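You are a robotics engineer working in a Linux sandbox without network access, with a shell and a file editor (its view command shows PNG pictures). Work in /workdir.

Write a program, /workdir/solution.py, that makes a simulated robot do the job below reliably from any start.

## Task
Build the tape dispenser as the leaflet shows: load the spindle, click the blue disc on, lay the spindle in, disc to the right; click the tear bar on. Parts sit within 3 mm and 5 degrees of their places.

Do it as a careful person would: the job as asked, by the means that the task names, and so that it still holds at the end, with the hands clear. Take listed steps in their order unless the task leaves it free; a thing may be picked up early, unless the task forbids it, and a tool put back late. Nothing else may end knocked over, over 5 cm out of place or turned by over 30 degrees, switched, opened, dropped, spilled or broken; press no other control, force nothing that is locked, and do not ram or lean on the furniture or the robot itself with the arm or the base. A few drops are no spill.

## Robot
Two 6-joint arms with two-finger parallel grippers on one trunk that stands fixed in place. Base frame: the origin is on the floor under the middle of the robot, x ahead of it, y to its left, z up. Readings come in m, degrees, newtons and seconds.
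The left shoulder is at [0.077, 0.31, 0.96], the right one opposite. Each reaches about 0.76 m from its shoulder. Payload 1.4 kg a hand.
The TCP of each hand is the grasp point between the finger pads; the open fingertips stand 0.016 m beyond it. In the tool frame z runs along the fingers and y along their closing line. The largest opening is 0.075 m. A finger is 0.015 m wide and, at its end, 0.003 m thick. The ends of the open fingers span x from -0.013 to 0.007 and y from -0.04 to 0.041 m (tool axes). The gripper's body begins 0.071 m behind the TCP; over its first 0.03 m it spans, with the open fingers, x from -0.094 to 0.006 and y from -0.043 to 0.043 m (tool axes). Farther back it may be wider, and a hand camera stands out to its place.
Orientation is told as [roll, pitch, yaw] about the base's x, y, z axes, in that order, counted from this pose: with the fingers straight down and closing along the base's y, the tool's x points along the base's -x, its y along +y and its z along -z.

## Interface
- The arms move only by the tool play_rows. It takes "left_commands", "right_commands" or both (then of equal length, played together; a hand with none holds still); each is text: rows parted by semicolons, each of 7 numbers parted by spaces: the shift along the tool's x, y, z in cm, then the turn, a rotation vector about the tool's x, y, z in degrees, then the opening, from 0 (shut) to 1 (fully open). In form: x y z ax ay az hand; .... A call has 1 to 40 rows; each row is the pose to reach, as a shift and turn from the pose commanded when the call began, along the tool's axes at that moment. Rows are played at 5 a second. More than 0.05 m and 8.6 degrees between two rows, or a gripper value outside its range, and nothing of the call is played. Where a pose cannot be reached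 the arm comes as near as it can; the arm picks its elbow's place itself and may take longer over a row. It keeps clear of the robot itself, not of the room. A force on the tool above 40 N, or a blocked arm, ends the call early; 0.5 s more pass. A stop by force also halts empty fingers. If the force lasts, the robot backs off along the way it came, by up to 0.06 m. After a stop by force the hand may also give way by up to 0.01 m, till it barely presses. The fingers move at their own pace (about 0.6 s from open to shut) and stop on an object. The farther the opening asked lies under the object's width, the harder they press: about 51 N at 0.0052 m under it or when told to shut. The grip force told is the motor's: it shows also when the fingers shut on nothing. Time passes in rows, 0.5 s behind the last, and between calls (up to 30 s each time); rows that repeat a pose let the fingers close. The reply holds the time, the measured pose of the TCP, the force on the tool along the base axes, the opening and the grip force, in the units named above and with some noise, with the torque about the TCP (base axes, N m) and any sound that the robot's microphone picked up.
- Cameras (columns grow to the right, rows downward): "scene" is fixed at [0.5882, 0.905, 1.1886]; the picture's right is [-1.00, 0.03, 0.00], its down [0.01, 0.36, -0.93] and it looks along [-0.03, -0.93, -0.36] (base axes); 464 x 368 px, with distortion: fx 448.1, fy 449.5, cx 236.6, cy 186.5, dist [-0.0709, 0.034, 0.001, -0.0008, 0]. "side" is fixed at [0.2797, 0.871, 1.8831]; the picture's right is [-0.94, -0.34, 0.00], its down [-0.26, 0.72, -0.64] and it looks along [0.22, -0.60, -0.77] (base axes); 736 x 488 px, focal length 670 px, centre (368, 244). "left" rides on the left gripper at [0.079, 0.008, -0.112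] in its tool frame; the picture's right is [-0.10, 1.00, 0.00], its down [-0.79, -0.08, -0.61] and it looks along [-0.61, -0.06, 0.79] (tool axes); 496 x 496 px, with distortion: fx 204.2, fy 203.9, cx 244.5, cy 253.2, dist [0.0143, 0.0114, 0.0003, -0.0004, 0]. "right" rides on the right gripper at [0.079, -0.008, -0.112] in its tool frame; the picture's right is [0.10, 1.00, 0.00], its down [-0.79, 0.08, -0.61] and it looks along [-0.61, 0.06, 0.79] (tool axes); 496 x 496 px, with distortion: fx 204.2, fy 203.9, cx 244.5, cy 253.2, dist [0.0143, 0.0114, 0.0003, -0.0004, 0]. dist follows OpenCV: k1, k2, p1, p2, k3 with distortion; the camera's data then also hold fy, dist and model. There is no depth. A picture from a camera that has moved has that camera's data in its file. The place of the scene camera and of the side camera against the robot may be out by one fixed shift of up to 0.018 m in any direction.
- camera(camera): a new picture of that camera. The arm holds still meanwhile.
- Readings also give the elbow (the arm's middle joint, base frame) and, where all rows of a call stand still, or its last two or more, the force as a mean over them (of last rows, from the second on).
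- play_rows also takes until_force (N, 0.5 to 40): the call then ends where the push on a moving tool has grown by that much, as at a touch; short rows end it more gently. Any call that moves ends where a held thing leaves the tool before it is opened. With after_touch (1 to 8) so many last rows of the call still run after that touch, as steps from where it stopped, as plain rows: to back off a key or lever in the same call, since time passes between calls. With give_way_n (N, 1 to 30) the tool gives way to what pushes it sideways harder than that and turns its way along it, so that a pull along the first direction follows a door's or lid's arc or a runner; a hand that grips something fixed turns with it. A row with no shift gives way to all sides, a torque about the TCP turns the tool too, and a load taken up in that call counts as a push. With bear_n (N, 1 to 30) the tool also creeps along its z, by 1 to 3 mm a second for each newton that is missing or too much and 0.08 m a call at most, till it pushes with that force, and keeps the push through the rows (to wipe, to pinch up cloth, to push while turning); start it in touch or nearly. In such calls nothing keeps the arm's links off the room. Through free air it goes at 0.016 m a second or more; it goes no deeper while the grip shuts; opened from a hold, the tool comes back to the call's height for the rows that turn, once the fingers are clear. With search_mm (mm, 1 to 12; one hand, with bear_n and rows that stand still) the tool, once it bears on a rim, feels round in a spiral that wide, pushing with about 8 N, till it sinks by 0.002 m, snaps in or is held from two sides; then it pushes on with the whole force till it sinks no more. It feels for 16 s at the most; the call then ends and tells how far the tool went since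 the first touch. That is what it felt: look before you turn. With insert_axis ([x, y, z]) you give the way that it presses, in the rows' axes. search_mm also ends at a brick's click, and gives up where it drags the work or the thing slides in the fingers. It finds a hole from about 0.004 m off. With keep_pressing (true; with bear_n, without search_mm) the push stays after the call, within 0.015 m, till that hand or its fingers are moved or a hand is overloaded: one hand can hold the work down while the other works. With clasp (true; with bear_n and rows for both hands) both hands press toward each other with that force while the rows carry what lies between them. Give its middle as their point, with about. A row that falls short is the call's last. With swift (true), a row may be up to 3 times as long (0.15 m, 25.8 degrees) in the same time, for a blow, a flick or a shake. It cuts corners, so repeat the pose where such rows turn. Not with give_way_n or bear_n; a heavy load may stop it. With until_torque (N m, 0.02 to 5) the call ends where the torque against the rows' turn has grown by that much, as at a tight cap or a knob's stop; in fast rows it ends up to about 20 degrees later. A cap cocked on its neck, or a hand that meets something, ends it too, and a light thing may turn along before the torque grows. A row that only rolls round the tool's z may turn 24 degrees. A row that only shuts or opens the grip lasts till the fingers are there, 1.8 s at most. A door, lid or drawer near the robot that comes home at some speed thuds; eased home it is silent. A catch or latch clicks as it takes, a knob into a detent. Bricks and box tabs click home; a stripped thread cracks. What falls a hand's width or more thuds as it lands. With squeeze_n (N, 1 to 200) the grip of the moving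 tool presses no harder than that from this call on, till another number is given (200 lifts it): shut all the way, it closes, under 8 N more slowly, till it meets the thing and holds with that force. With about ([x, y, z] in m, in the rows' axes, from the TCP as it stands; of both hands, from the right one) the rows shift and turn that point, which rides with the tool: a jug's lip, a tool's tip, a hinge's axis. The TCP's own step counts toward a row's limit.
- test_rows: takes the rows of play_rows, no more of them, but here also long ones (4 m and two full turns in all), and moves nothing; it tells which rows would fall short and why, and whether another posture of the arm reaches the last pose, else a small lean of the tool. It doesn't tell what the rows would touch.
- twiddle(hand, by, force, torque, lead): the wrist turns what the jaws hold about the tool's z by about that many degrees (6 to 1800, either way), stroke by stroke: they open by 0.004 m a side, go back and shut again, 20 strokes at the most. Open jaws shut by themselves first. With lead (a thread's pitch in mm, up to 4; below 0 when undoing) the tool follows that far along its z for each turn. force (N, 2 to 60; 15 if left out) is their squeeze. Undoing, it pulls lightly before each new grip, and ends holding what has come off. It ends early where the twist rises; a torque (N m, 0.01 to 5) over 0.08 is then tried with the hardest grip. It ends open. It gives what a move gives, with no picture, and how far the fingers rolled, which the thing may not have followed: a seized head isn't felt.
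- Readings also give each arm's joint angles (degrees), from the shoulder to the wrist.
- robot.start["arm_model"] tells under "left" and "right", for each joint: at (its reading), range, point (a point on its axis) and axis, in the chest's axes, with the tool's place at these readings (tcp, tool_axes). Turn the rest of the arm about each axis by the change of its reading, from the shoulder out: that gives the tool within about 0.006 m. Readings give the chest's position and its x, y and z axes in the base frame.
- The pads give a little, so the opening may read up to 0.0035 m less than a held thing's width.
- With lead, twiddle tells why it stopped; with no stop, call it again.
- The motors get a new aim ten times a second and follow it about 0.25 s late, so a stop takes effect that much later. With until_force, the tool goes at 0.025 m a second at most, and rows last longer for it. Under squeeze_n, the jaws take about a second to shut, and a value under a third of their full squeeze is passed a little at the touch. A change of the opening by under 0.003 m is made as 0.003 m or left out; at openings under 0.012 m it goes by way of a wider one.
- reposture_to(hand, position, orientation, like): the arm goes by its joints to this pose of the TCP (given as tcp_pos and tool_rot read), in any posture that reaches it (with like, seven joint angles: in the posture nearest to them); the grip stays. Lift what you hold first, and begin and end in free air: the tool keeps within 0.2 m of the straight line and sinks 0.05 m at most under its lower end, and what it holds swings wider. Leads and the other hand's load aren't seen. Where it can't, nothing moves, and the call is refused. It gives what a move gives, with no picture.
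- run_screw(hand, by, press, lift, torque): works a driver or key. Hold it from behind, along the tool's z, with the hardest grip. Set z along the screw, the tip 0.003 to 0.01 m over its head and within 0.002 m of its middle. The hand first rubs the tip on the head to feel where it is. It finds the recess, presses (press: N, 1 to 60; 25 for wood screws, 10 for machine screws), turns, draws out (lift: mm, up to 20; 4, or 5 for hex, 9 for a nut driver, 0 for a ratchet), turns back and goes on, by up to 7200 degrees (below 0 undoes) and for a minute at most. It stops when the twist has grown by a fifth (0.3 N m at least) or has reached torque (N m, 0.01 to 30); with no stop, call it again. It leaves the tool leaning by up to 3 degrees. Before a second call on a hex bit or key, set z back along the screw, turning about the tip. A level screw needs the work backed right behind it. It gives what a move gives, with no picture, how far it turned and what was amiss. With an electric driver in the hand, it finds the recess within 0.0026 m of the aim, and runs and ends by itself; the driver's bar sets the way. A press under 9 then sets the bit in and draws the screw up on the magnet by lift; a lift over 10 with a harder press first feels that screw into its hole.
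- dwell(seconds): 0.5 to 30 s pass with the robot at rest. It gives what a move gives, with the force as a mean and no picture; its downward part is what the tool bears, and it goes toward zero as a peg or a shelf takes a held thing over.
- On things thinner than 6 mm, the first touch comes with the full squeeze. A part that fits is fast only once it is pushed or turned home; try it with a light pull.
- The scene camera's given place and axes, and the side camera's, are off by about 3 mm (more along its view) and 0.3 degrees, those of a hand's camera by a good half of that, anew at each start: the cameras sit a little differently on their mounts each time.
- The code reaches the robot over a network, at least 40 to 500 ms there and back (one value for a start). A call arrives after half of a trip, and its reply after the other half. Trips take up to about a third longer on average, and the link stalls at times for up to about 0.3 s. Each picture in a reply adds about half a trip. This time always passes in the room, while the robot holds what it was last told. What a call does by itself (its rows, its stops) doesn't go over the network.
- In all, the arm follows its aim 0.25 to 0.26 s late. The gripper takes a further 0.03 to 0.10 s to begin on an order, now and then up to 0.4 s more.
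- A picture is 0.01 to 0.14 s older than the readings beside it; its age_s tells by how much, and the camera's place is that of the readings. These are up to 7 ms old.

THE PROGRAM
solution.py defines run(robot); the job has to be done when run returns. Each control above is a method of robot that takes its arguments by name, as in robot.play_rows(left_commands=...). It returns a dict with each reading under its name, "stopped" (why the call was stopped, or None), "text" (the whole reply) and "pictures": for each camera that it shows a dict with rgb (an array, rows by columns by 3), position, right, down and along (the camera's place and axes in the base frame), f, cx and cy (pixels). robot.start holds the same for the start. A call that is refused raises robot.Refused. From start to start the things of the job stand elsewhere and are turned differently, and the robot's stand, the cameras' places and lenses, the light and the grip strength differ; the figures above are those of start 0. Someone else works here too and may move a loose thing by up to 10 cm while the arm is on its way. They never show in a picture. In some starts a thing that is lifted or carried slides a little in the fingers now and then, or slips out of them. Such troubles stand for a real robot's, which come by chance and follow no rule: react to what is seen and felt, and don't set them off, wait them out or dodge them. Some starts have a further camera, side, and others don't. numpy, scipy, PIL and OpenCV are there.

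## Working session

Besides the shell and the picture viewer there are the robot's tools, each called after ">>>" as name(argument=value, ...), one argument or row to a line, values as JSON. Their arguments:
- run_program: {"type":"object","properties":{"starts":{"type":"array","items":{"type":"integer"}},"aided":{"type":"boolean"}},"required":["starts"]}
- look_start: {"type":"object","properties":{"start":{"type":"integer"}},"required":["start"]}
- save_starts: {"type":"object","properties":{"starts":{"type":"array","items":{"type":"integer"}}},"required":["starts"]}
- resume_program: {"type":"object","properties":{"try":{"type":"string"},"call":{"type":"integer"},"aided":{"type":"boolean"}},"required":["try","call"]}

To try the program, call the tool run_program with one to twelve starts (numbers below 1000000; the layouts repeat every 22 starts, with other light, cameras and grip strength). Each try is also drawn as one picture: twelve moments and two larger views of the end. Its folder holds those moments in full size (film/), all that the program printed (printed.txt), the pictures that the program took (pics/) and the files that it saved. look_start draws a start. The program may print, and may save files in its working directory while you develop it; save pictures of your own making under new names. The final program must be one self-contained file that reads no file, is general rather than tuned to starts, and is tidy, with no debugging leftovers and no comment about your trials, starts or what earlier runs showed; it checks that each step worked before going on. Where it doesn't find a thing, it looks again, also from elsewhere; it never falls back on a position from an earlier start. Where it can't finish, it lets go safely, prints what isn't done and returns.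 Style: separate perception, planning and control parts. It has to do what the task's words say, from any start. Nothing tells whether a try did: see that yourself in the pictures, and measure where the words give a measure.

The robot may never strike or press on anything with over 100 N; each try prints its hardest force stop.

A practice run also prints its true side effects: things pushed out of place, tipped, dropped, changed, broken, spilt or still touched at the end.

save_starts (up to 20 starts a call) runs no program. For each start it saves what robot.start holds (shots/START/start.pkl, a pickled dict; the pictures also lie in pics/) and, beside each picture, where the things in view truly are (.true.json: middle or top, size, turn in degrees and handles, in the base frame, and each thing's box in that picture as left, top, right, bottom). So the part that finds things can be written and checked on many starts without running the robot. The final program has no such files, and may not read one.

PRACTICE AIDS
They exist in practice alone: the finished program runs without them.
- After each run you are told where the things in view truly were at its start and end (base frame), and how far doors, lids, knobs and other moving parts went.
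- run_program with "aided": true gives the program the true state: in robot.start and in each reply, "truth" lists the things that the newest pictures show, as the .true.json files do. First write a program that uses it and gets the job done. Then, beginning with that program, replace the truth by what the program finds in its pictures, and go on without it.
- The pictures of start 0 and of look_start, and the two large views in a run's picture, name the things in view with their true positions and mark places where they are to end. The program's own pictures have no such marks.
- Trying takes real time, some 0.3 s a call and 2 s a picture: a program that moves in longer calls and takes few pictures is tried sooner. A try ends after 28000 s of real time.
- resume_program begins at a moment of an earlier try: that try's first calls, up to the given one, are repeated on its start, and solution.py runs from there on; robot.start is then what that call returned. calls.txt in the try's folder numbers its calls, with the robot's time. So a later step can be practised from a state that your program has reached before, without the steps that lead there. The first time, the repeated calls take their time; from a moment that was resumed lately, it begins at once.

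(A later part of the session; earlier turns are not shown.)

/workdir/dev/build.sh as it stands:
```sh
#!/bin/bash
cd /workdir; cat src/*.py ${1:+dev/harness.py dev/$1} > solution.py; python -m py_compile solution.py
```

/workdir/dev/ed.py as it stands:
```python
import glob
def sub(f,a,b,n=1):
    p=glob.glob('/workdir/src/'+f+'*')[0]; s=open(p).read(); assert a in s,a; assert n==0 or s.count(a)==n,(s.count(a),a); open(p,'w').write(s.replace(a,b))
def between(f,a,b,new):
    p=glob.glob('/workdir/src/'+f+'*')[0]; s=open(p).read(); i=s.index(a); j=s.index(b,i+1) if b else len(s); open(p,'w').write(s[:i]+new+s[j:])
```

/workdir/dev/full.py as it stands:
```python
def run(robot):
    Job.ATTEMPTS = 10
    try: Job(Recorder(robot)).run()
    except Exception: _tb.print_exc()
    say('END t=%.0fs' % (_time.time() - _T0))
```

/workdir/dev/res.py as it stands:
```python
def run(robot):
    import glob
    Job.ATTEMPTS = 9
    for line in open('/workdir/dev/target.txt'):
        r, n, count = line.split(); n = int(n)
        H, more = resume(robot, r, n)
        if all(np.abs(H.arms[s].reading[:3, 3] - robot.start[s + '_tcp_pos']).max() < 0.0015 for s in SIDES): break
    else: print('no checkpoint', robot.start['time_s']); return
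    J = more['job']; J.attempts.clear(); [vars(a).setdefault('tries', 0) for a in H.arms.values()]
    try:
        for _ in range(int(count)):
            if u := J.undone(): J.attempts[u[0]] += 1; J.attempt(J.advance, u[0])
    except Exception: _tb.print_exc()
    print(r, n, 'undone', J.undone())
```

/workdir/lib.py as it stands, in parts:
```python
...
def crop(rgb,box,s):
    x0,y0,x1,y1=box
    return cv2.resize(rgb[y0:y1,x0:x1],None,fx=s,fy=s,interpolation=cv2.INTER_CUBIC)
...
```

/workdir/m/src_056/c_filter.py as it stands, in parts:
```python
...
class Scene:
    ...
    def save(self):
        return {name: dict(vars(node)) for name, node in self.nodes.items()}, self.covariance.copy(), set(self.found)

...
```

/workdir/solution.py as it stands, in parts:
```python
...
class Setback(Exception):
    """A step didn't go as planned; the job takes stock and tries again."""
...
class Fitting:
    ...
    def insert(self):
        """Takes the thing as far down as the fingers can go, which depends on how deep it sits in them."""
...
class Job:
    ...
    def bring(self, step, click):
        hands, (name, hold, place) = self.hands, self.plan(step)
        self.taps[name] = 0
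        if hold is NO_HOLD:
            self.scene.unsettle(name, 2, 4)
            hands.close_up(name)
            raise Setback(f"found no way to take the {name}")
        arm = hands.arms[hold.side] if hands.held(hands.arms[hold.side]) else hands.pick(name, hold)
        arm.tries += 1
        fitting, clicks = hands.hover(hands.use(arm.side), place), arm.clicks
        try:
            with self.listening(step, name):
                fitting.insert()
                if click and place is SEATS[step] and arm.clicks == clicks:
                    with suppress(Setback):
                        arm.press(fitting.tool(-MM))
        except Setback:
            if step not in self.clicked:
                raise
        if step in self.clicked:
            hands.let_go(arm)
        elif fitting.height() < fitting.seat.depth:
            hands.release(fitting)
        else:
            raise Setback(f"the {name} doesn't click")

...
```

View /workdir/runs/057_start310/film.png

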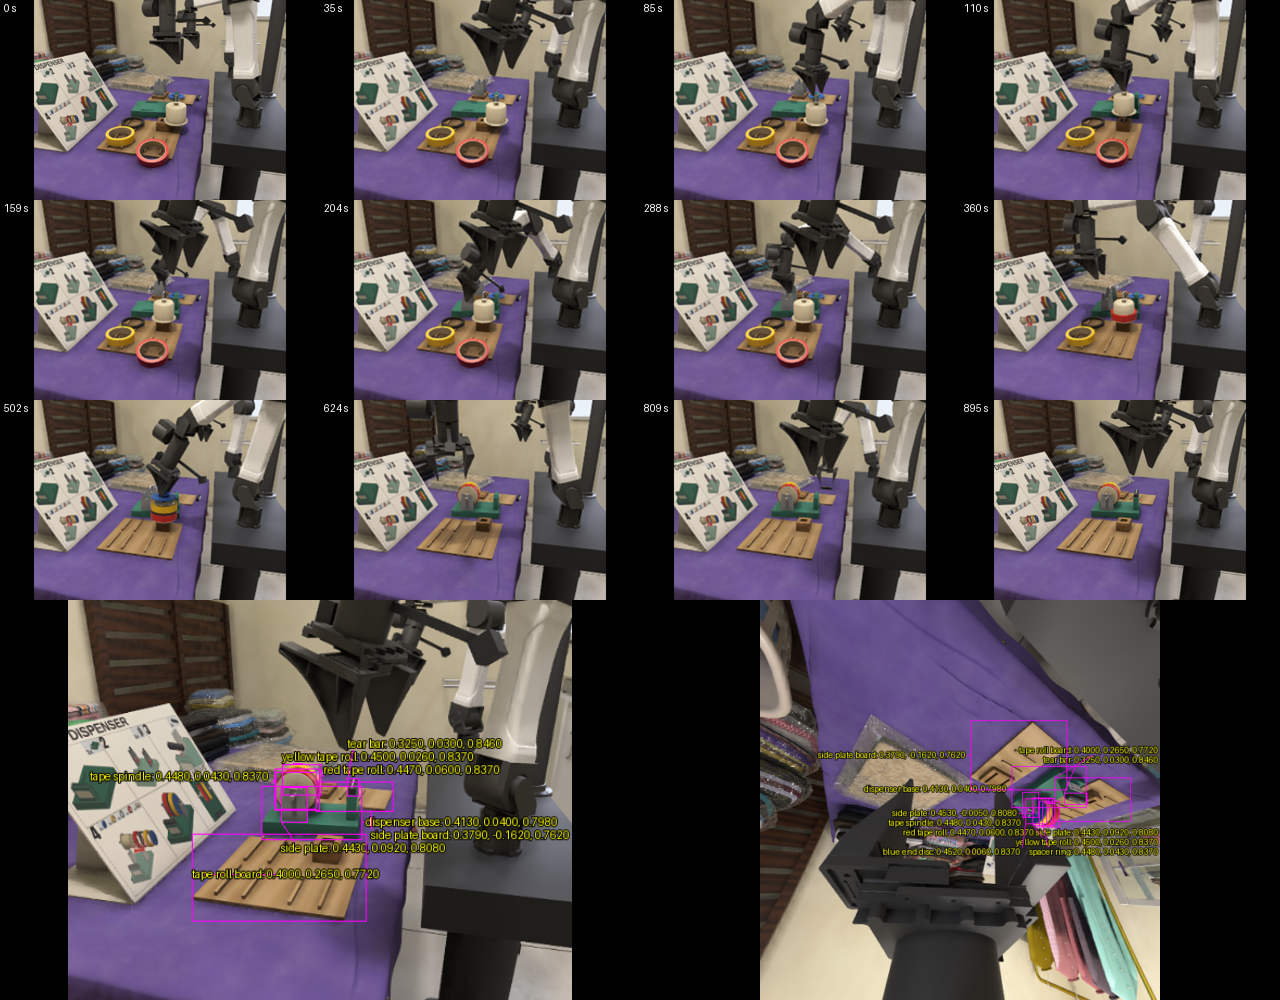

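```bash
cd /workdir && cat > dev/measure.py <<'E'
import sys, numpy as np
# line: start  base(x y yaw)  plate plate spindle red yellow spacer disc bar (each x y z yaw), mm
names='plate plate spindle red yellow spacer disc bar'.split()
for line in sys.stdin:
    v=np.array(line.split(),float); s=int(v[0]); b=v[1:3]; a=np.radians(v[3]+90); P=v[4:].reshape(8,4)
    loc=np.c_[(P[:,:2]-b)@np.array([[np.cos(a),-np.sin(a)],[np.sin(a),np.cos(a)]]),P[:,2]]
    goal=np.array([[35,48.5*np.sign(loc[0,1]),808],[35,-48.5*np.sign(loc[0,1]),808],[35,0,837],[35,17,837],[35,-17,837],[35,0,837],[35,-36.5,837],[-88,0,846]])
    e=np.linalg.norm(loc-goal,axis=1); t=np.abs((P[:,3]-v[3]+45)%90-45)
    print(s,'worst %.1f mm (%s), %d deg'%(e.max(),names[e.argmax()],t.max()),'disc y %.0f'%loc[6,1])
E
python dev/measure.py <<'E'
300 452 -24 -83 493 -68 808 -83 481 29 808 -83 487 -21 837 -173 485 -4 837 -173 489 -38 837 7 487 -21 837 -173 492 -57 837 7 365 -35 846 -83
301 457 -67 95 417 -21 808 -85 426 -118 808 -85 421 -69 837 6 423 -86 837 6 419 -52 837 6 421 -69 837 6 417 -33 837 -174 544 -58 846 -84
302 555 74 -104 601 113 808 -104 577 18 808 -104 589 64 837 166 593 81 837 166 584 48 837 -14 589 64 837 166 580 29 837 166 469 96 846 -104
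303 513 -44 -92 547 -94 808 -92 549 4 808 -92 548 -47 837 -2 549 -29 837 178 548 -63 837 178 548 -46 837 178 547 -83 837 178 425 -42 846 88
304 567 3 -96 597 -49 808 -96 607 48 808 -96 602 -2 837 -6 604 16 837 174 601 -18 837 -6 603 -1 837 174 598 -38 837 174 480 13 846 84
305 475 -131 -90 510 -82 808 -90 511 -179 808 -90 510 -130 837 -180 510 -113 837 -180 511 -147 837 -180 510 -130 837 -180 510 -167 837 -180 387 -131 846 90
306 453 -121 -76 498 -160 808 -77 476 -66 808 -76 487 -113 837 -167 483 -96 837 -167 491 -129 837 13 486 -113 837 -167 495 -149 837 -167 368 -142 846 103
307 473 38 -81 516 -4 808 -81 500 92 808 -81 508 44 837 -170 505 61 837 10 511 27 837 -170 508 44 837 -170 514 7 837 -170 386 24 846 99
308 514 -53 -92 548 -103 808 -92 551 -5 808 -92 550 -56 838 -2 550 -39 837 -2 549 -73 837 178 549 -56 837 178 549 -92 837 178 426 -50 846 -92
309 532 41 86 501 92 808 -95 493 -5 808 -94 497 44 837 175 496 27 837 175 498 61 837 175 497 44 837 -5 500 81 837 -5 620 34 846 -95
310 413 40 -84 453 -5 808 -84 443 92 808 -84 448 43 837 -174 447 60 837 6 450 26 837 -174 448 43 837 -174 452 6 837 -174 325 30 846 -84
311 426 26 -69 476 -7 808 -69 441 84 808 -69 459 38 837 -159 453 53 837 -159 466 22 837 -158 460 38 837 -159 473 3 837 -159 344 -6 846 -69
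E
```

```text
300 worst 1.4 mm (yellow), 0 deg disc y -38
301 worst 2.1 mm (disc), 1 deg disc y -37
302 worst 1.5 mm (spindle), 0 deg disc y -38
303 worst 1.8 mm (spindle), 0 deg disc y -38
304 worst 1.4 mm (spindle), 0 deg disc y -38
305 worst 1.4 mm (yellow), 0 deg disc y -36
306 worst 1.3 mm (disc), 1 deg disc y -37
307 worst 0.9 mm (plate), 1 deg disc y -37
308 worst 2.3 mm (spindle), 0 deg disc y -38
309 worst 1.2 mm (disc), 1 deg disc y -38
310 worst 1.4 mm (disc), 0 deg disc y -38
311 worst 1.9 mm (disc), 1 deg disc y -38
```

```bash
cd /workdir && python - <<'E'
from PIL import Image, ImageDraw
import glob
ims=[]
for s in range(300,312):
    f=sorted(glob.glob(f'runs/057_start{s}/pics/*.png'))[-1]; im=Image.open(f).convert('RGB').crop((68,20,428,320)); ImageDraw.Draw(im).text((4,4),str(s),fill='yellow'); ims.append(im)
W=Image.new('RGB',(360*4,300*3))
for i,im in enumerate(ims): W.paste(im,(360*(i%4),300*(i//4)))
W.save('v/end057.png')
E
```

```text
(no output)
```

View /workdir/v/end057.png

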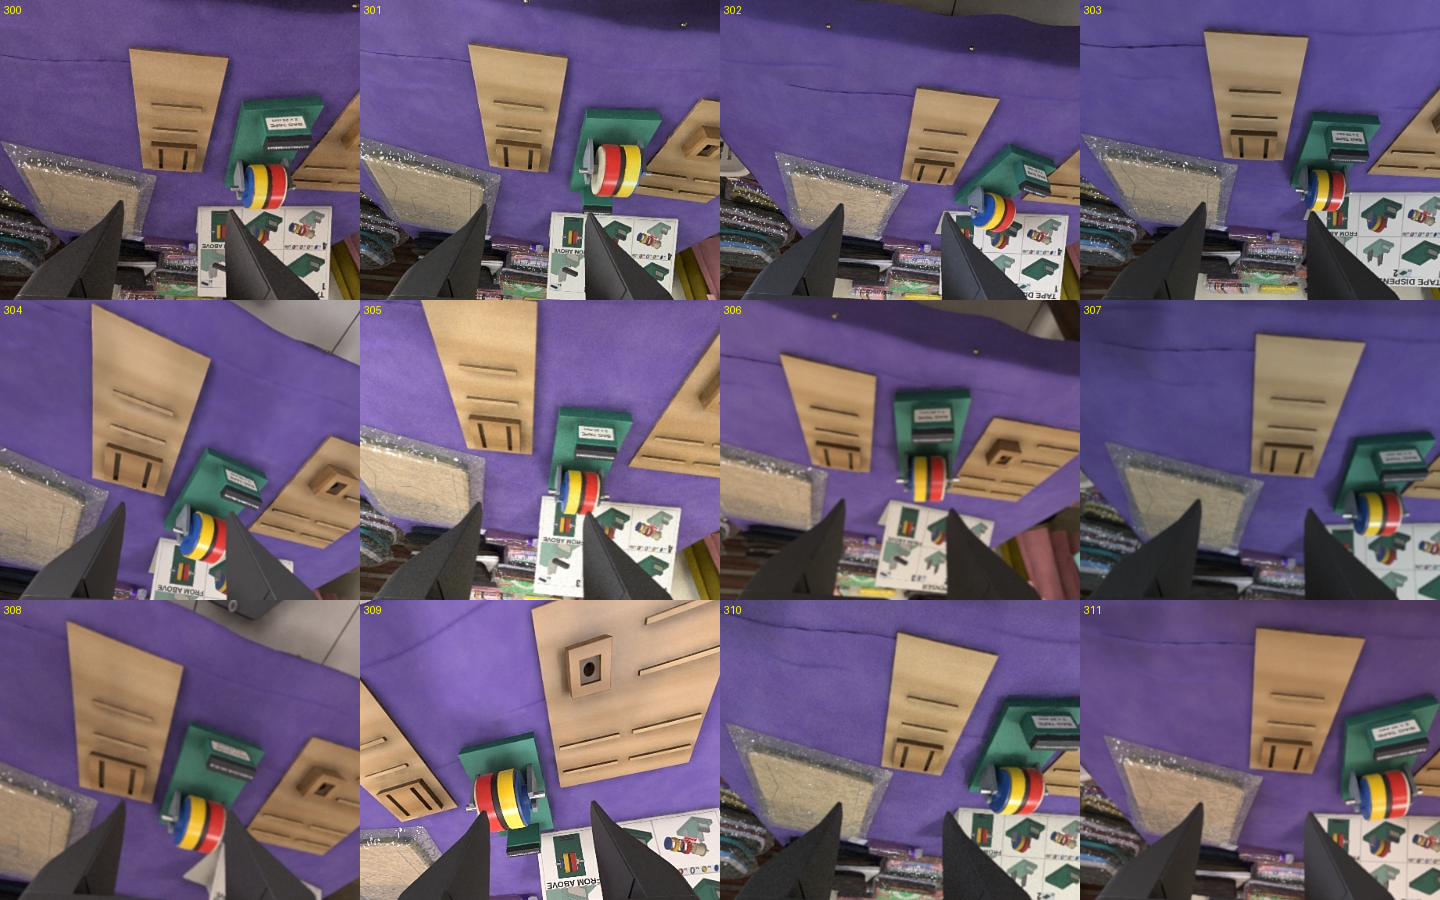

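```bash
cd /workdir && cp solution.py m/final_057.py && dev/build.sh full.py
```

```text
(no output)
```

>>> run_program(
  starts=[310,311],
  aided=true,
)

```text
start 310: the program ran to its end; ended at 885 s after 433 calls; force stops 0; side effects: none; picture: runs/058_start310/film.png
truly, at the start (base frame, m): dispenser base middle [0.413, 0.04, 0.798], turned -84.0 degrees; side plate middle [0.45, -0.137, 0.804], turned -93.0 degrees; side plate middle [0.448, -0.193, 0.804], turned -93.0 degrees; tape spindle middle [0.297, 0.199, 0.827], turned -82.0 degrees; red tape roll middle [0.333, 0.387, 0.772], turned -149.0 degrees; yellow tape roll middle [0.464, 0.326, 0.778], turned -89.0 degrees; spacer ring middle [0.466, 0.206, 0.771], turned -89.0 degrees; blue end disc middle [0.359, -0.161, 0.773], turned -93.0 degrees; tear bar middle [0.241, -0.186, 0.759], turned -93.0 degrees; tape roll board middle [0.4, 0.265, 0.772], turned -89.0 degrees; side plate board middle [0.379, -0.162, 0.762], turned -93.0 degrees; bagged beige trousers middle [0.652, -0.423, 0.779], turned -103.0 degrees
truly, at the end (base frame, m): dispenser base middle [0.413, 0.04, 0.798], turned -84.0 degrees; side plate middle [0.453, -0.005, 0.808], turned -84.0 degrees; side plate middle [0.443, 0.092, 0.808], turned -84.0 degrees; tape spindle middle [0.448, 0.043, 0.837], turned -174.0 degrees; red tape roll middle [0.447, 0.061, 0.837], turned 6.0 degrees; yellow tape roll middle [0.451, 0.027, 0.837], turned -174.0 degrees; spacer ring middle [0.449, 0.044, 0.837], turned -174.0 degrees; blue end disc middle [0.452, 0.007, 0.837], turned -174.0 degrees; tear bar middle [0.325, 0.03, 0.846], turned 96.0 degrees; tape roll board middle [0.4, 0.265,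 0.772], turned -89.0 degrees; side plate board middle [0.379, -0.162, 0.762], turned -93.0 degrees
Setback: the tear bar has moved
The tape dispenser is built.

start 311: the program ran to its end; ended at 628 s after 331 calls; force stops 0; side effects: none; picture: runs/058_start311/film.png
truly, at the start (base frame, m): dispenser base middle [0.426, 0.026, 0.798], turned -69.0 degrees; side plate middle [0.435, -0.142, 0.804], turned -90.0 degrees; side plate middle [0.435, -0.198, 0.804], turned -90.0 degrees; tape spindle middle [0.34, 0.2, 0.827], turned -90.0 degrees; red tape roll middle [0.333, 0.392, 0.772], turned 26.0 degrees; yellow tape roll middle [0.465, 0.32, 0.778], turned -90.0 degrees; spacer ring middle [0.465, 0.2, 0.771], turned -90.0 degrees; blue end disc middle [0.345, -0.17, 0.773], turned -90.0 degrees; tear bar middle [0.259, -0.242, 0.765], turned -107.0 degrees; side plate board middle [0.365, -0.17, 0.762], turned -90.0 degrees; tape roll board middle [0.4, 0.26, 0.772], turned -90.0 degrees; tape dispenser leaflet middle [0.721, 0.177, 0.883], turned -84.0 degrees
truly, at the end (base frame, m): dispenser base middle [0.426, 0.026, 0.798], turned -69.0 degrees; side plate middle [0.477, -0.007, 0.808], turned -69.0 degrees; side plate middle [0.441, 0.084, 0.808], turned -69.0 degrees; tape spindle middle [0.459, 0.037, 0.837], turned -159.0 degrees; red tape roll middle [0.453, 0.054, 0.837], turned -159.0 degrees; yellow tape roll middle [0.465, 0.022, 0.837], turned -159.0 degrees; spacer ring middle [0.459, 0.038, 0.837], turned -159.0 degrees; blue end disc middle [0.472, 0.003, 0.837], turned -159.0 degrees; tear bar middle [0.344, -0.006, 0.846], turned -69.0 degrees; tape roll board middle [0.4, 0.26, 0.772], turned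 -90.0 degrees; side plate board middle [0.365, -0.17, 0.762], turned -90.0 degrees
The tape dispenser is built.
```

```bash
cd /workdir && dev/build.sh && md5sum solution.py && awk '/STEP ridge #0/{f=1} f' runs/058_start310/dev.txt | grep -v "  go \|seen off" | cut -c1-140 | head -50; ls runs/057_start310/pics | grep png | tail -48 | tr '\n' ' '
```

```text
9b5d1233d9fa5bed15d40f08634b5f07  solution.py
CHECKPOINT 321 STEP ridge #0 t=1116s
326 look r 1.9s   
329 look l 1.9s tear bar 11/0.71  true-est [  5.6 -15.7  -8.9] low 750 tilt 90/84
CHECKPOINT 329 STEP ridge #1 t=1137s
PLAN tear bar right cost 17.3 pitch 110 w 70 via table [ 384.7 -310.     9. ]
332 look r 1.2s tear bar 58/0.70  true-est [ 8.8  0.2 -2.7] low 750 tilt 90/86
SETBACK the tear bar has moved
CHECKPOINT 334 STEP ridge #2 t=1164s
PLAN tear bar right cost 19.8 pitch 110 w 70 via table [ 358.4 -464.9    9. ]
336 look r 1.0s tear bar 48/0.79  true-est [ 9.1  0.3 -2.4] low 750 tilt 90/86
338 look r 1.0s tear bar 52/0.74  true-est [ 9.2  0.6 -1.4] low 750 tilt 90/87
343 look r 1.3s tear bar 28/0.52  true-est [ 9.1  1.3 -1.4] low 750 tilt 90/87
345 look r 1.6s tear bar 27/0.87  true-est [ 8.4  1.5 -0.7] low 800 tilt 89/86
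347 look r 1.3s tear bar 27/0.90  true-est [13.1  6.3 -0.3] low 796 tilt 117/115
349 look r 1.4s tear bar 27/0.89  true-est [13.1  5.4  0.6] low 776 tilt 117/115
353 look r 1.4s tear bar 27/0.88  true-est [14.   5.8  0.5] low 760 tilt 117/115
357 look r 1.1s tear bar 27/0.84  true-est [14.1  5.3  0.5] low 750 tilt 117/115
361 look r 1.0s tear bar 46/0.85  true-est [15.2  4.8 -0.4] low 750 tilt 90/90
INSPECT tear bar [ 2.9 -1.6  0.1] 1
CHECKPOINT 361 STEP ridge #3 t=1245s
PLAN tear bar right cost 9.5 pitch 60 w 70 via table [ 275. -410.    0.]
363 look r 1.4s tear bar 70/0.88  true-est [14.8  5.1 -0.3] low 750 tilt 90/91
365 look r 1.1s tear bar 82/0.86  true-est [14.9  5.3  0.1] low 750 tilt 90/91
370 look r 1.3s tear bar 64/0.81  true-est [14.7  4.4 -0.2] low 750 tilt 90/91
372 look r 1.1s tear bar 64/0.56  true-est [14.3  4.9 -1.3] low 798 tilt 90/91
376 look r 1.2s tear bar 64/0.78  true-est [13.2  3.1 -1.8] low 795 tilt 24/23
378 look r 1.3s tear bar 64/0.77  true-est [13.9  2.9 -1. ] low 774 tilt 26/25
381 look r 1.0s tear bar 64/0.72  true-est [13.4  3.3 -1.2] low 762 tilt 27/25
383 look r 1.0s tear bar 64/0.70  true-est [14.1  2.6 -1. ] low 759 tilt 27/25
386 look r 1.1s tear bar 64/0.65  true-est [13.7  3.2 -1.3] low 750 tilt 27/25
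388 look r 1.2s tear bar 64/0.70  true-est [14.2  3.2 -1.5] low 750 tilt 27/25
392 look r 1.2s tear bar 60/0.76  true-est [17.4  3.6 -3.5] low 750 tilt 0/5
INSPECT tear bar [1.  1.1 2.2] 5
CHECKPOINT 392 STEP ridge #4 t=1338s
PLAN tear bar right cost 1.5 pitch 10 w 18 
395 look r 1.1s tear bar 70/0.76  true-est [17.6  3.7 -2.7] low 750 tilt 0/2
397 look r 1.0s tear bar 81/0.76  true-est [17.8  3.8 -1.8] low 750 tilt 0/2
402 look r 1.2s tear bar 45/0.70  true-est [17.6  4.3 -1.6] low 750 tilt 0/2
404 look r 1.2s tear bar 45/0.78  true-est [16.6  3.2 -1.7] low 798 tilt 0/2
408 look r 1.4s base 414/0.68 tear bar 45/0.70  true-est [ 6.1  2.7 -0.7] low 871 tilt 1/1
410 look l 1.4s  
CROSS [-0.   1.3 -0.5  0.1  0.   0.1]
413 look r 1.4s base 387/0.71 tear bar 45/0.72  true-est [ 6.3  2.9 -0.3] low 847 tilt 10/9
415 look r 1.9s base 387/0.71 tear bar 45/0.77  true-est [ 6.8  3.6 -1. ] low 843 tilt 11/10
417 look r 1.7s base 378/0.72 tear bar 45/0.74  true-est [ 6.8  2.7 -0.3] low 838 tilt 11/10
422 look r 2.1s base 372/0.72 tear bar 45/0.75  true-est [ 6.2  2.9 -0.6] low 839 tilt 1/1
   ! 423 {'heard': 'snap'}
423 move r at [320.   25.1 859.8] miss [-0.3  1.6 -3.6  0.4  0.1  0.3] F [-1.3 -1.1 15.7] w 17.2
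429 look l 1.5s   
432 look r 1.5s   
320_right.png 322_right.png 328_right.png 330_left.png 334_right.png 336_right.png 338_right.png 344_right.png 346_right.png 350_right.png 355_right.png 359_left.png 362_right.png 367_right.png 369_right.png 376_right.png 378_right.png 380_right.png 382_right.png 386_right.png 390_right.png 394_right.png 396_right.png 398_right.png 406_right.png 408_right.png 412_right.png 414_right.png 417_right.png 420_right.png 422_right.png 424_right.png 429_right.png 432_right.png 436_right.png 440_right.png 445_right.png 448_right.png 453_right.png 455_right.png 459_right.png 461_left.png 465_right.png 468_right.png 474_right.png 476_right.png 483_left.png 486_right.png 
```

```bash
cd /workdir && python - <<'E'
from PIL import Image, ImageDraw
import glob
ims=[]
for n in (355,359,362,367,369,376,386,390,394,396,398,406,408,412,414,417,420,422,424,429):
    f=glob.glob(f'runs/057_start310/pics/{n}_*.png')[0]; im=Image.open(f).convert('RGB').crop((98,60,398,330)); ImageDraw.Draw(im).text((4,4),f.split('/')[-1],fill='yellow'); ims.append(im)
W=Image.new('RGB',(300*5,270*4))
for i,im in enumerate(ims): W.paste(im,(300*(i%5),270*(i//5)))
W.save('v/bar310.png')
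E
```

```text
(no output)
```

View /workdir/v/bar310.png

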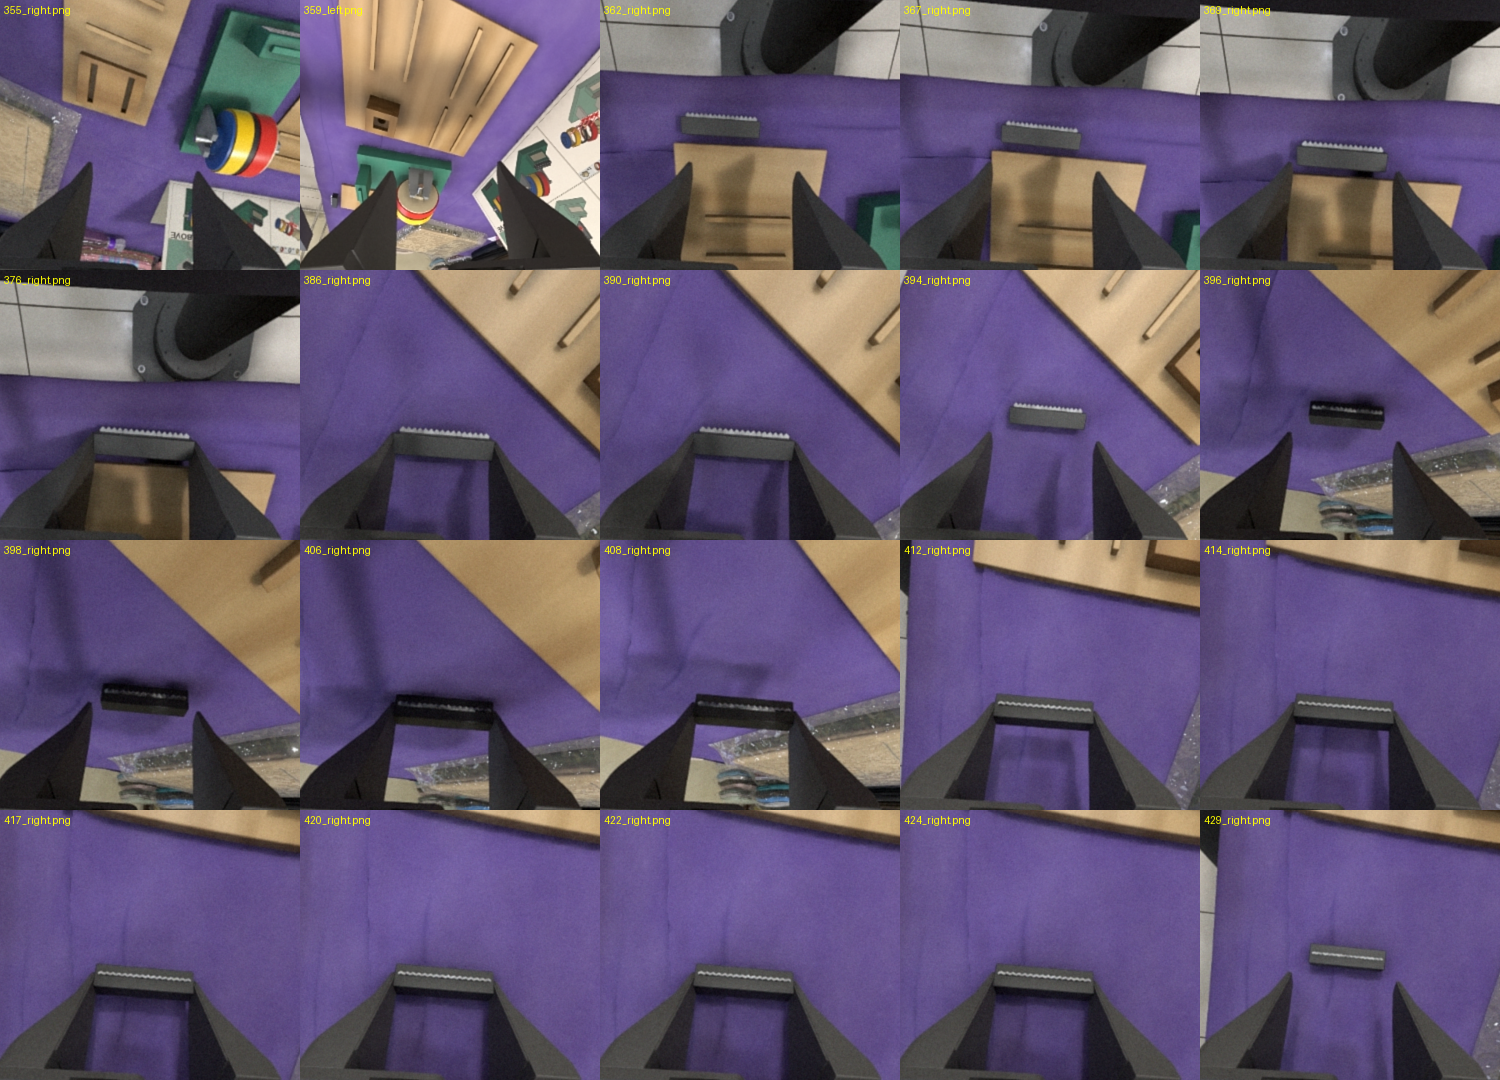

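```bash
cd /workdir && cat > /tmp/e.py <<'E'
import sys; sys.path.insert(0,"/workdir/dev")
from ed import *
sub('i','''raise Setback(f"the {name} doesn't click")''','''raise Setback(f"the {name} is still above its seat")''')
E
python /tmp/e.py && dev/build.sh && diff m/final_057.py solution.py; cp solution.py m/final_059.py; md5sum solution.py
```

```text
2178c2178
<             raise Setback(f"the {name} doesn't click")
---
>             raise Setback(f"the {name} is still above its seat")
6505d8be573950d83e2004ae21085ce6  solution.py
```

>>> run_program(
  starts=[312,313,314,315,316,317,318,319,320,321,322,323],
)

```text
start 312: the program ran to its end; ended at 793 s after 410 calls; force stops 0; side effects: none; picture: runs/059_start312/film.png
truly, at the start (base frame, m): dispenser base middle [0.545, 0.021, 0.798], turned -93.0 degrees; side plate middle [0.485, -0.142, 0.804], turned -90.0 degrees; side plate middle [0.485, -0.198, 0.804], turned -90.0 degrees; tape spindle middle [0.338, 0.157, 0.827], turned 161.0 degrees; red tape roll middle [0.326, 0.336, 0.771], turned -140.0 degrees; yellow tape roll middle [0.524, 0.396, 0.772], turned 93.0 degrees; spacer ring middle [0.515, 0.2, 0.771], turned -90.0 degrees; blue end disc middle [0.395, -0.17, 0.773], turned -90.0 degrees; tear bar middle [0.273, -0.184, 0.759], turned -80.0 degrees; side plate board middle [0.415, -0.17, 0.762], turned -90.0 degrees; tape roll board middle [0.45, 0.26, 0.772], turned -90.0 degrees
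truly, at the end (base frame, m): dispenser base middle [0.545, 0.021, 0.798], turned -93.0 degrees; side plate middle [0.577, -0.03, 0.808], turned -93.0 degrees; side plate middle [0.583, 0.068, 0.808], turned -93.0 degrees; tape spindle middle [0.58, 0.018, 0.837], turned 177.0 degrees; red tape roll middle [0.581, 0.036, 0.837], turned 177.0 degrees; yellow tape roll middle [0.579, 0.002, 0.837], turned -3.0 degrees; spacer ring middle [0.58, 0.019, 0.837], turned 177.0 degrees; blue end disc middle [0.578, -0.018, 0.837], turned 177.0 degrees; tear bar middle [0.457, 0.026, 0.846], turned 87.0 degrees; tape roll board middle [0.45, 0.26, 0.772], turned -90.0 degrees; side plate board middle [0.415, -0.17, 0.762], turned -90.0 degrees
Setback: the tear bar has moved
Setback: the tear bar has moved
The tape dispenser is built.

start 313: the program ran to its end; ended at 608 s after 323 calls; force stops 0; side effects: none; picture: runs/059_start313/film.png
truly, at the start (base frame, m): dispenser base middle [0.46, -0.032, 0.798], turned 108.0 degrees; side plate middle [0.485, -0.192, 0.804], turned -90.0 degrees; side plate middle [0.485, -0.248, 0.804], turned -90.0 degrees; tape spindle middle [0.39, 0.15, 0.827], turned -90.0 degrees; red tape roll middle [0.386, 0.327, 0.772], turned 14.0 degrees; yellow tape roll middle [0.516, 0.342, 0.772], turned -177.0 degrees; spacer ring middle [0.515, 0.15, 0.771], turned -90.0 degrees; blue end disc middle [0.395, -0.22, 0.773], turned -90.0 degrees; tear bar middle [0.322, -0.199, 0.765], turned 97.0 degrees; side plate board middle [0.415, -0.22, 0.762], turned -90.0 degrees; tape roll board middle [0.45, 0.21, 0.772], turned -90.0 degrees
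truly, at the end (base frame, m): dispenser base middle [0.46, -0.032, 0.798], turned 108.0 degrees; side plate middle [0.411, 0.003, 0.808], turned -72.0 degrees; side plate middle [0.442, -0.09, 0.808], turned -71.0 degrees; tape spindle middle [0.427, -0.042, 0.837], turned 18.0 degrees; red tape roll middle [0.432, -0.058, 0.837], turned 18.0 degrees; yellow tape roll middle [0.421, -0.026, 0.837], turned -162.0 degrees; spacer ring middle [0.427, -0.042, 0.837], turned 18.0 degrees; blue end disc middle [0.415, -0.007, 0.837], turned 18.0 degrees; tear bar middle [0.543, -0.004, 0.846], turned 109.0 degrees; side plate board middle [0.415, -0.22, 0.762], turned -90.0 degrees; tape roll board middle [0.45, 0.209, 0.772], turned -90.0 degrees
Setback: the first plate sticks on its way in
The tape dispenser is built.

start 314: the program ran to its end; ended at 673 s after 343 calls; force stops 0; side effects: none; picture: runs/059_start314/film.png
truly, at the start (base frame, m): dispenser base middle [0.543, -0.048, 0.798], turned -96.0 degrees; side plate middle [0.535, -0.192, 0.804], turned -90.0 degrees; side plate middle [0.535, -0.248, 0.804], turned -90.0 degrees; tape spindle middle [0.426, 0.159, 0.827], turned -94.0 degrees; red tape roll middle [0.35, 0.304, 0.768], turned -165.0 degrees; yellow tape roll middle [0.583, 0.319, 0.774], turned -80.0 degrees; spacer ring middle [0.55, 0.15, 0.771], turned -94.0 degrees; blue end disc middle [0.445, -0.22, 0.773], turned -90.0 degrees; tear bar middle [0.332, -0.269, 0.759], turned 92.0 degrees; tape roll board middle [0.489, 0.214, 0.772], turned -94.0 degrees; side plate board middle [0.465, -0.22, 0.762], turned -90.0 degrees
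truly, at the end (base frame, m): dispenser base middle [0.543, -0.048, 0.798], turned -96.0 degrees; side plate middle [0.572, -0.1, 0.808], turned -96.0 degrees; side plate middle [0.583, -0.003, 0.808], turned -96.0 degrees; tape spindle middle [0.578, -0.052, 0.837], turned 174.0 degrees; red tape roll middle [0.579, -0.035, 0.837], turned -6.0 degrees; yellow tape roll middle [0.576, -0.069, 0.837], turned 174.0 degrees; spacer ring middle [0.578, -0.052, 0.837], turned 174.0 degrees; blue end disc middle [0.574, -0.089, 0.837], turned 174.0 degrees; tear bar middle [0.455, -0.04, 0.846], turned 84.0 degrees; side plate board middle [0.465, -0.22, 0.762], turned -90.0 degrees
Setback: the left arm was halted: stopped in row 6 (left hand): the held thing left the tool; the commanded pose is now the measured one
The tape dispenser is built.

start 315: the program ran to its end; ended at 705 s after 331 calls; force stops 0; side effects: none; picture: runs/059_start315/film.png
truly, at the start (base frame, m): dispenser base middle [0.484, -0.054, 0.798], turned -94.0 degrees; side plate middle [0.485, -0.242, 0.804], turned -90.0 degrees; side plate middle [0.485, -0.298, 0.804], turned -90.0 degrees; tape spindle middle [0.39, 0.1, 0.827], turned -90.0 degrees; red tape roll middle [0.349, 0.226, 0.775], turned -27.0 degrees; yellow tape roll middle [0.526, 0.284, 0.773], turned 114.0 degrees; spacer ring middle [0.515, 0.1, 0.771], turned -90.0 degrees; blue end disc middle [0.393, -0.228, 0.773], turned -4.0 degrees; tear bar middle [0.286, -0.253, 0.764], turned 15.0 degrees; side plate board middle [0.415, -0.27, 0.762], turned -90.0 degrees; tape roll board middle [0.45, 0.16, 0.772], turned -90.0 degrees
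truly, at the end (base frame, m): dispenser base middle [0.484, -0.054, 0.798], turned -94.0 degrees; side plate middle [0.515, -0.105, 0.808], turned -94.0 degrees; side plate middle [0.523, -0.007, 0.808], turned -94.0 degrees; tape spindle middle [0.519, -0.057, 0.837], turned 176.0 degrees; red tape roll middle [0.521, -0.04, 0.837], turned 176.0 degrees; yellow tape roll middle [0.518, -0.074, 0.837], turned -4.0 degrees; spacer ring middle [0.519, -0.057, 0.837], turned 176.0 degrees; blue end disc middle [0.517, -0.094, 0.837], turned 176.0 degrees; tear bar middle [0.396, -0.048, 0.846], turned -94.0 degrees; side plate board middle [0.415, -0.27, 0.762], turned -90.0 degrees
Setback: the spindle sticks on its way in
The tape dispenser is built.

start 316: the program ran to its end; ended at 707 s after 376 calls; force stops 0; side effects: none; picture: runs/059_start316/film.png
truly, at the start (base frame, m): dispenser base middle [0.555, -0.135, 0.798], turned 90.0 degrees; side plate middle [0.535, -0.292, 0.804], turned -90.0 degrees; side plate middle [0.535, -0.348, 0.804], turned -90.0 degrees; tape spindle middle [0.367, 0.007, 0.819], turned 53.0 degrees; red tape roll middle [0.415, 0.197, 0.775], turned -5.0 degrees; yellow tape roll middle [0.582, 0.227, 0.774], turned 97.0 degrees; spacer ring middle [0.565, 0.05, 0.771], turned -90.0 degrees; blue end disc middle [0.445, -0.32, 0.773], turned -90.0 degrees; tear bar middle [0.359, -0.415, 0.759], turned -171.0 degrees; side plate board middle [0.465, -0.32, 0.762], turned -90.0 degrees; tape roll board middle [0.5, 0.11, 0.772], turned -90.0 degrees
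truly, at the end (base frame, m): dispenser base middle [0.555, -0.135, 0.798], turned 90.0 degrees; side plate middle [0.52, -0.184, 0.808], turned -90.0 degrees; side plate middle [0.52, -0.086, 0.808], turned -90.0 degrees; tape spindle middle [0.52, -0.134, 0.837], turned 0.0 degrees; red tape roll middle [0.52, -0.151, 0.837], turned 0.0 degrees; yellow tape roll middle [0.52, -0.117, 0.837], turned 0.0 degrees; spacer ring middle [0.52, -0.134, 0.837], turned 0.0 degrees; blue end disc middle [0.52, -0.097, 0.837], turned 0.0 degrees; tear bar middle [0.643, -0.135, 0.846], turned -90.0 degrees; side plate board middle [0.465, -0.32, 0.762], turned -90.0 degrees
Setback: the tear bar has moved
The tape dispenser is built.

start 317: the program ran to its end; ended at 693 s after 365 calls; force stops 0; side effects: none; picture: runs/059_start317/film.png
truly, at the start (base frame, m): dispenser base middle [0.501, 0.002, 0.798], turned -89.0 degrees; side plate middle [0.485, -0.142, 0.804], turned -90.0 degrees; side plate middle [0.485, -0.198, 0.804], turned -90.0 degrees; tape spindle middle [0.316, 0.14, 0.819], turned -2.0 degrees; red tape roll middle [0.403, 0.3, 0.777], turned 4.0 degrees; yellow tape roll middle [0.515, 0.32, 0.778], turned -90.0 degrees; spacer ring middle [0.515, 0.2, 0.771], turned -90.0 degrees; blue end disc middle [0.395, -0.17, 0.773], turned -90.0 degrees; tear bar middle [0.304, -0.267, 0.759], turned -18.0 degrees; side plate board middle [0.415, -0.17, 0.762], turned -90.0 degrees; tape roll board middle [0.45, 0.26, 0.772], turned -90.0 degrees
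truly, at the end (base frame, m): dispenser base middle [0.501, 0.002, 0.798], turned -89.0 degrees; side plate middle [0.537, -0.046, 0.808], turned -89.0 degrees; side plate middle [0.535, 0.052, 0.808], turned -89.0 degrees; tape spindle middle [0.536, 0.002, 0.837], turned 1.0 degrees; red tape roll middle [0.536, 0.019, 0.837], turned -179.0 degrees; yellow tape roll middle [0.537, -0.015, 0.837], turned -179.0 degrees; spacer ring middle [0.536, 0.002, 0.837], turned -179.0 degrees; blue end disc middle [0.537, -0.035, 0.837], turned -179.0 degrees; tear bar middle [0.413, 0.001, 0.846], turned 90.0 degrees; tape roll board middle [0.45, 0.26, 0.772], turned -90.0 degrees; side plate board middle [0.415, -0.17, 0.762], turned -90.0 degrees
The tape dispenser is built.

start 318: the program ran to its end; ended at 636 s after 342 calls; force stops 0; side effects: none; picture: runs/059_start318/film.png
truly, at the start (base frame, m): dispenser base middle [0.44, -0.03, 0.798], turned -90.0 degrees; side plate middle [0.435, -0.192, 0.804], turned -90.0 degrees; side plate middle [0.435, -0.248, 0.804], turned -90.0 degrees; tape spindle middle [0.296, 0.099, 0.827], turned 86.0 degrees; red tape roll middle [0.295, 0.227, 0.774], turned 92.0 degrees; yellow tape roll middle [0.463, 0.366, 0.767], turned 20.0 degrees; spacer ring middle [0.465, 0.15, 0.771], turned -90.0 degrees; blue end disc middle [0.345, -0.248, 0.773], turned 176.0 degrees; tear bar middle [0.344, -0.15, 0.765], turned 72.0 degrees; tape roll board middle [0.4, 0.21, 0.772], turned -90.0 degrees; side plate board middle [0.365, -0.22, 0.762], turned -90.0 degrees; bagged beige trousers middle [0.652, -0.473, 0.779], turned -103.0 degrees
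truly, at the end (base frame, m): dispenser base middle [0.44, -0.03, 0.798], turned -90.0 degrees; side plate middle [0.475, -0.079, 0.808], turned -90.0 degrees; side plate middle [0.475, 0.018, 0.808], turned -90.0 degrees; tape spindle middle [0.475, -0.03, 0.837], turned 0.0 degrees; red tape roll middle [0.476, -0.012, 0.837], turned 0.0 degrees; yellow tape roll middle [0.475, -0.047, 0.837], turned 180.0 degrees; spacer ring middle [0.475, -0.029, 0.837], turned 180.0 degrees; blue end disc middle [0.475, -0.066, 0.837], turned 180.0 degrees; tear bar middle [0.352, -0.03, 0.846], turned 90.0 degrees; side plate board middle [0.365, -0.22, 0.762], turned -90.0 degrees; tape roll board middle [0.4, 0.21, 0.772], turned -90.0 degrees
The tape dispenser is built.

start 319: the program ran to its end; ended at 689 s after 328 calls; force stops 0; side effects: none; picture: runs/059_start319/film.png
truly, at the start (base frame, m): dispenser base middle [0.469, -0.09, 0.798], turned -86.0 degrees; side plate middle [0.485, -0.242, 0.804], turned -90.0 degrees; side plate middle [0.485, -0.298, 0.804], turned -90.0 degrees; tape spindle middle [0.391, 0.107, 0.827], turned -92.0 degrees; red tape roll middle [0.339, 0.271, 0.771], turned -163.0 degrees; yellow tape roll middle [0.539, 0.263, 0.776], turned 77.0 degrees; spacer ring middle [0.516, 0.103, 0.771], turned -92.0 degrees; blue end disc middle [0.395, -0.27, 0.773], turned -90.0 degrees; tear bar middle [0.289, -0.292, 0.764], turned 148.0 degrees; side plate board middle [0.415, -0.27, 0.762], turned -90.0 degrees; tape roll board middle [0.453, 0.165, 0.772], turned -92.0 degrees
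truly, at the end (base frame, m): dispenser base middle [0.469, -0.09, 0.798], turned -86.0 degrees; side plate middle [0.507, -0.137, 0.808], turned -86.0 degrees; side plate middle [0.5, -0.039, 0.808], turned -86.0 degrees; tape spindle middle [0.504, -0.089, 0.837], turned -176.0 degrees; red tape roll middle [0.502, -0.072, 0.837], turned 4.0 degrees; yellow tape roll middle [0.504, -0.106, 0.837], turned -176.0 degrees; spacer ring middle [0.504, -0.089, 0.837], turned -176.0 degrees; blue end disc middle [0.506, -0.126, 0.837], turned -176.0 degrees; tear bar middle [0.381, -0.096, 0.846], turned -85.0 degrees; side plate board middle [0.415, -0.27, 0.762], turned -90.0 degrees
Setback: the second plate sticks on its way in
The tape dispenser is built.

start 320: the program ran to its end; ended at 761 s after 397 calls; force stops 0; side effects: none; picture: runs/059_start320/film.png
truly, at the start (base frame, m): dispenser base middle [0.474, 0.025, 0.798], turned 78.0 degrees; side plate middle [0.552, -0.136, 0.804], turned -91.0 degrees; side plate middle [0.55, -0.192, 0.804], turned -91.0 degrees; tape spindle middle [0.433, 0.199, 0.827], turned -89.0 degrees; red tape roll middle [0.391, 0.317, 0.776], turned -106.0 degrees; yellow tape roll middle [0.573, 0.381, 0.774], turned -4.0 degrees; spacer ring middle [0.558, 0.202, 0.771], turned -89.0 degrees; blue end disc middle [0.461, -0.162, 0.773], turned -91.0 degrees; tear bar middle [0.392, -0.245, 0.764], turned -92.0 degrees; side plate board middle [0.481, -0.162, 0.762], turned -91.0 degrees; tape roll board middle [0.492, 0.26, 0.772], turned -89.0 degrees
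truly, at the end (base frame, m): dispenser base middle [0.474, 0.025, 0.798], turned 78.0 degrees; side plate middle [0.449, 0.08, 0.808], turned -102.0 degrees; side plate middle [0.429, -0.016, 0.808], turned -102.0 degrees; tape spindle middle [0.439, 0.033, 0.837], turned -11.0 degrees; red tape roll middle [0.436, 0.016, 0.837], turned -11.0 degrees; yellow tape roll middle [0.443, 0.05, 0.837], turned -11.0 degrees; spacer ring middle [0.439, 0.033, 0.837], turned -11.0 degrees; blue end disc middle [0.447, 0.069, 0.837], turned -11.0 degrees; tear bar middle [0.56, 0.007, 0.846], turned -102.0 degrees; tape roll board middle [0.492, 0.26, 0.772], turned -89.0 degrees
Setback: the right arm was halted: stopped in row 6 (right hand): the held thing left the tool; the commanded pose is now the measured one
The tape dispenser is built.

start 321: the program ran to its end; ended at 694 s after 344 calls; force stops 0; side effects: none; picture: runs/059_start321/film.png
truly, at the start (base frame, m): dispenser base middle [0.528, 0.022, 0.798], turned -109.0 degrees; side plate middle [0.535, -0.142, 0.804], turned -90.0 degrees; side plate middle [0.535, -0.198, 0.804], turned -90.0 degrees; tape spindle middle [0.44, 0.2, 0.827], turned -90.0 degrees; red tape roll middle [0.36, 0.328, 0.768], turned -134.0 degrees; yellow tape roll middle [0.517, 0.352, 0.774], turned 58.0 degrees; spacer ring middle [0.565, 0.2, 0.771], turned -90.0 degrees; blue end disc middle [0.445, -0.17, 0.773], turned -90.0 degrees; tear bar middle [0.347, -0.208, 0.765], turned 168.0 degrees; tape roll board middle [0.5, 0.26, 0.772], turned -90.0 degrees; side plate board middle [0.465, -0.17, 0.762], turned -90.0 degrees
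truly, at the end (base frame, m): dispenser base middle [0.528, 0.022, 0.798], turned -109.0 degrees; side plate middle [0.547, -0.035, 0.808], turned -109.0 degrees; side plate middle [0.577, 0.057, 0.808], turned -109.0 degrees; tape spindle middle [0.562, 0.01, 0.837], turned 162.0 degrees; red tape roll middle [0.567, 0.027, 0.837], turned 162.0 degrees; yellow tape roll middle [0.557, -0.005, 0.837], turned -18.0 degrees; spacer ring middle [0.562, 0.011, 0.837], turned 162.0 degrees; blue end disc middle [0.551, -0.024, 0.837], turned 162.0 degrees; tear bar middle [0.445, 0.05, 0.846], turned -108.0 degrees; tape roll board middle [0.5, 0.26, 0.772], turned -90.0 degrees
The tape dispenser is built.

start 322: the program ran to its end; ended at 680 s after 332 calls; force stops 0; side effects: none; picture: runs/059_start322/film.png
truly, at the start (base frame, m): dispenser base middle [0.452, -0.024, 0.798], turned -83.0 degrees; side plate middle [0.485, -0.192, 0.804], turned -90.0 degrees; side plate middle [0.485, -0.248, 0.804], turned -90.0 degrees; tape spindle middle [0.39, 0.15, 0.827], turned -90.0 degrees; red tape roll middle [0.359, 0.317, 0.771], turned 44.0 degrees; yellow tape roll middle [0.512, 0.34, 0.772], turned -163.0 degrees; spacer ring middle [0.515, 0.15, 0.771], turned -90.0 degrees; blue end disc middle [0.378, -0.283, 0.768], turned -7.0 degrees; tear bar middle [0.325, -0.178, 0.765], turned -94.0 degrees; side plate board middle [0.415, -0.22, 0.762], turned -90.0 degrees; tape roll board middle [0.45, 0.21, 0.772], turned -90.0 degrees
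truly, at the end (base frame, m): dispenser base middle [0.452, -0.024, 0.798], turned -83.0 degrees; side plate middle [0.493, -0.068, 0.808], turned -83.0 degrees; side plate middle [0.481, 0.029, 0.808], turned -83.0 degrees; tape spindle middle [0.487, -0.021, 0.838], turned -173.0 degrees; red tape roll middle [0.485, -0.003, 0.837], turned -173.0 degrees; yellow tape roll middle [0.489, -0.037, 0.837], turned 7.0 degrees; spacer ring middle [0.487, -0.02, 0.837], turned -173.0 degrees; blue end disc middle [0.492, -0.057, 0.837], turned 7.0 degrees; tear bar middle [0.365, -0.035, 0.846], turned -83.0 degrees; side plate board middle [0.415, -0.22, 0.762], turned -90.0 degrees; tape roll board middle [0.45, 0.209, 0.772], turned -90.0 degrees
Setback: the left arm was halted: stopped in row 10 (left hand): the held thing left the tool; the commanded pose is now the measured one
The tape dispenser is built.

start 323: the program ran to its end; ended at 750 s after 390 calls; force stops 1, the hardest at 43 N; side effects: none; picture: runs/059_start323/film.png
truly, at the start (base frame, m): dispenser base middle [0.457, -0.067, 0.798], turned 95.0 degrees; side plate middle [0.478, -0.236, 0.804], turned -89.0 degrees; side plate middle [0.479, -0.292, 0.804], turned -89.0 degrees; tape spindle middle [0.336, 0.085, 0.827], turned -113.0 degrees; red tape roll middle [0.305, 0.239, 0.768], turned -147.0 degrees; yellow tape roll middle [0.471, 0.251, 0.774], turned 173.0 degrees; spacer ring middle [0.509, 0.099, 0.771], turned -92.0 degrees; blue end disc middle [0.388, -0.266, 0.773], turned -89.0 degrees; tear bar middle [0.302, -0.347, 0.765], turned 78.0 degrees; side plate board middle [0.408, -0.265, 0.762], turned -89.0 degrees; tape roll board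 middle [0.446, 0.161, 0.772], turned -92.0 degrees
truly, at the end (base frame, m): dispenser base middle [0.457, -0.067, 0.798], turned 95.0 degrees; side plate middle [0.418, -0.022, 0.808], turned -85.0 degrees; side plate middle [0.426, -0.119, 0.808], turned -85.0 degrees; tape spindle middle [0.422, -0.069, 0.837], turned 5.0 degrees; red tape roll middle [0.423, -0.087, 0.837], turned 5.0 degrees; yellow tape roll middle [0.421, -0.053, 0.837], turned 5.0 degrees; spacer ring middle [0.422, -0.07, 0.837], turned 5.0 degrees; blue end disc middle [0.419, -0.033, 0.837], turned -175.0 degrees; tear bar middle [0.544, -0.059, 0.846], turned -84.0 degrees; side plate board middle [0.411, -0.265, 0.762], turned -88.0 degrees
The tape dispenser is built.
```

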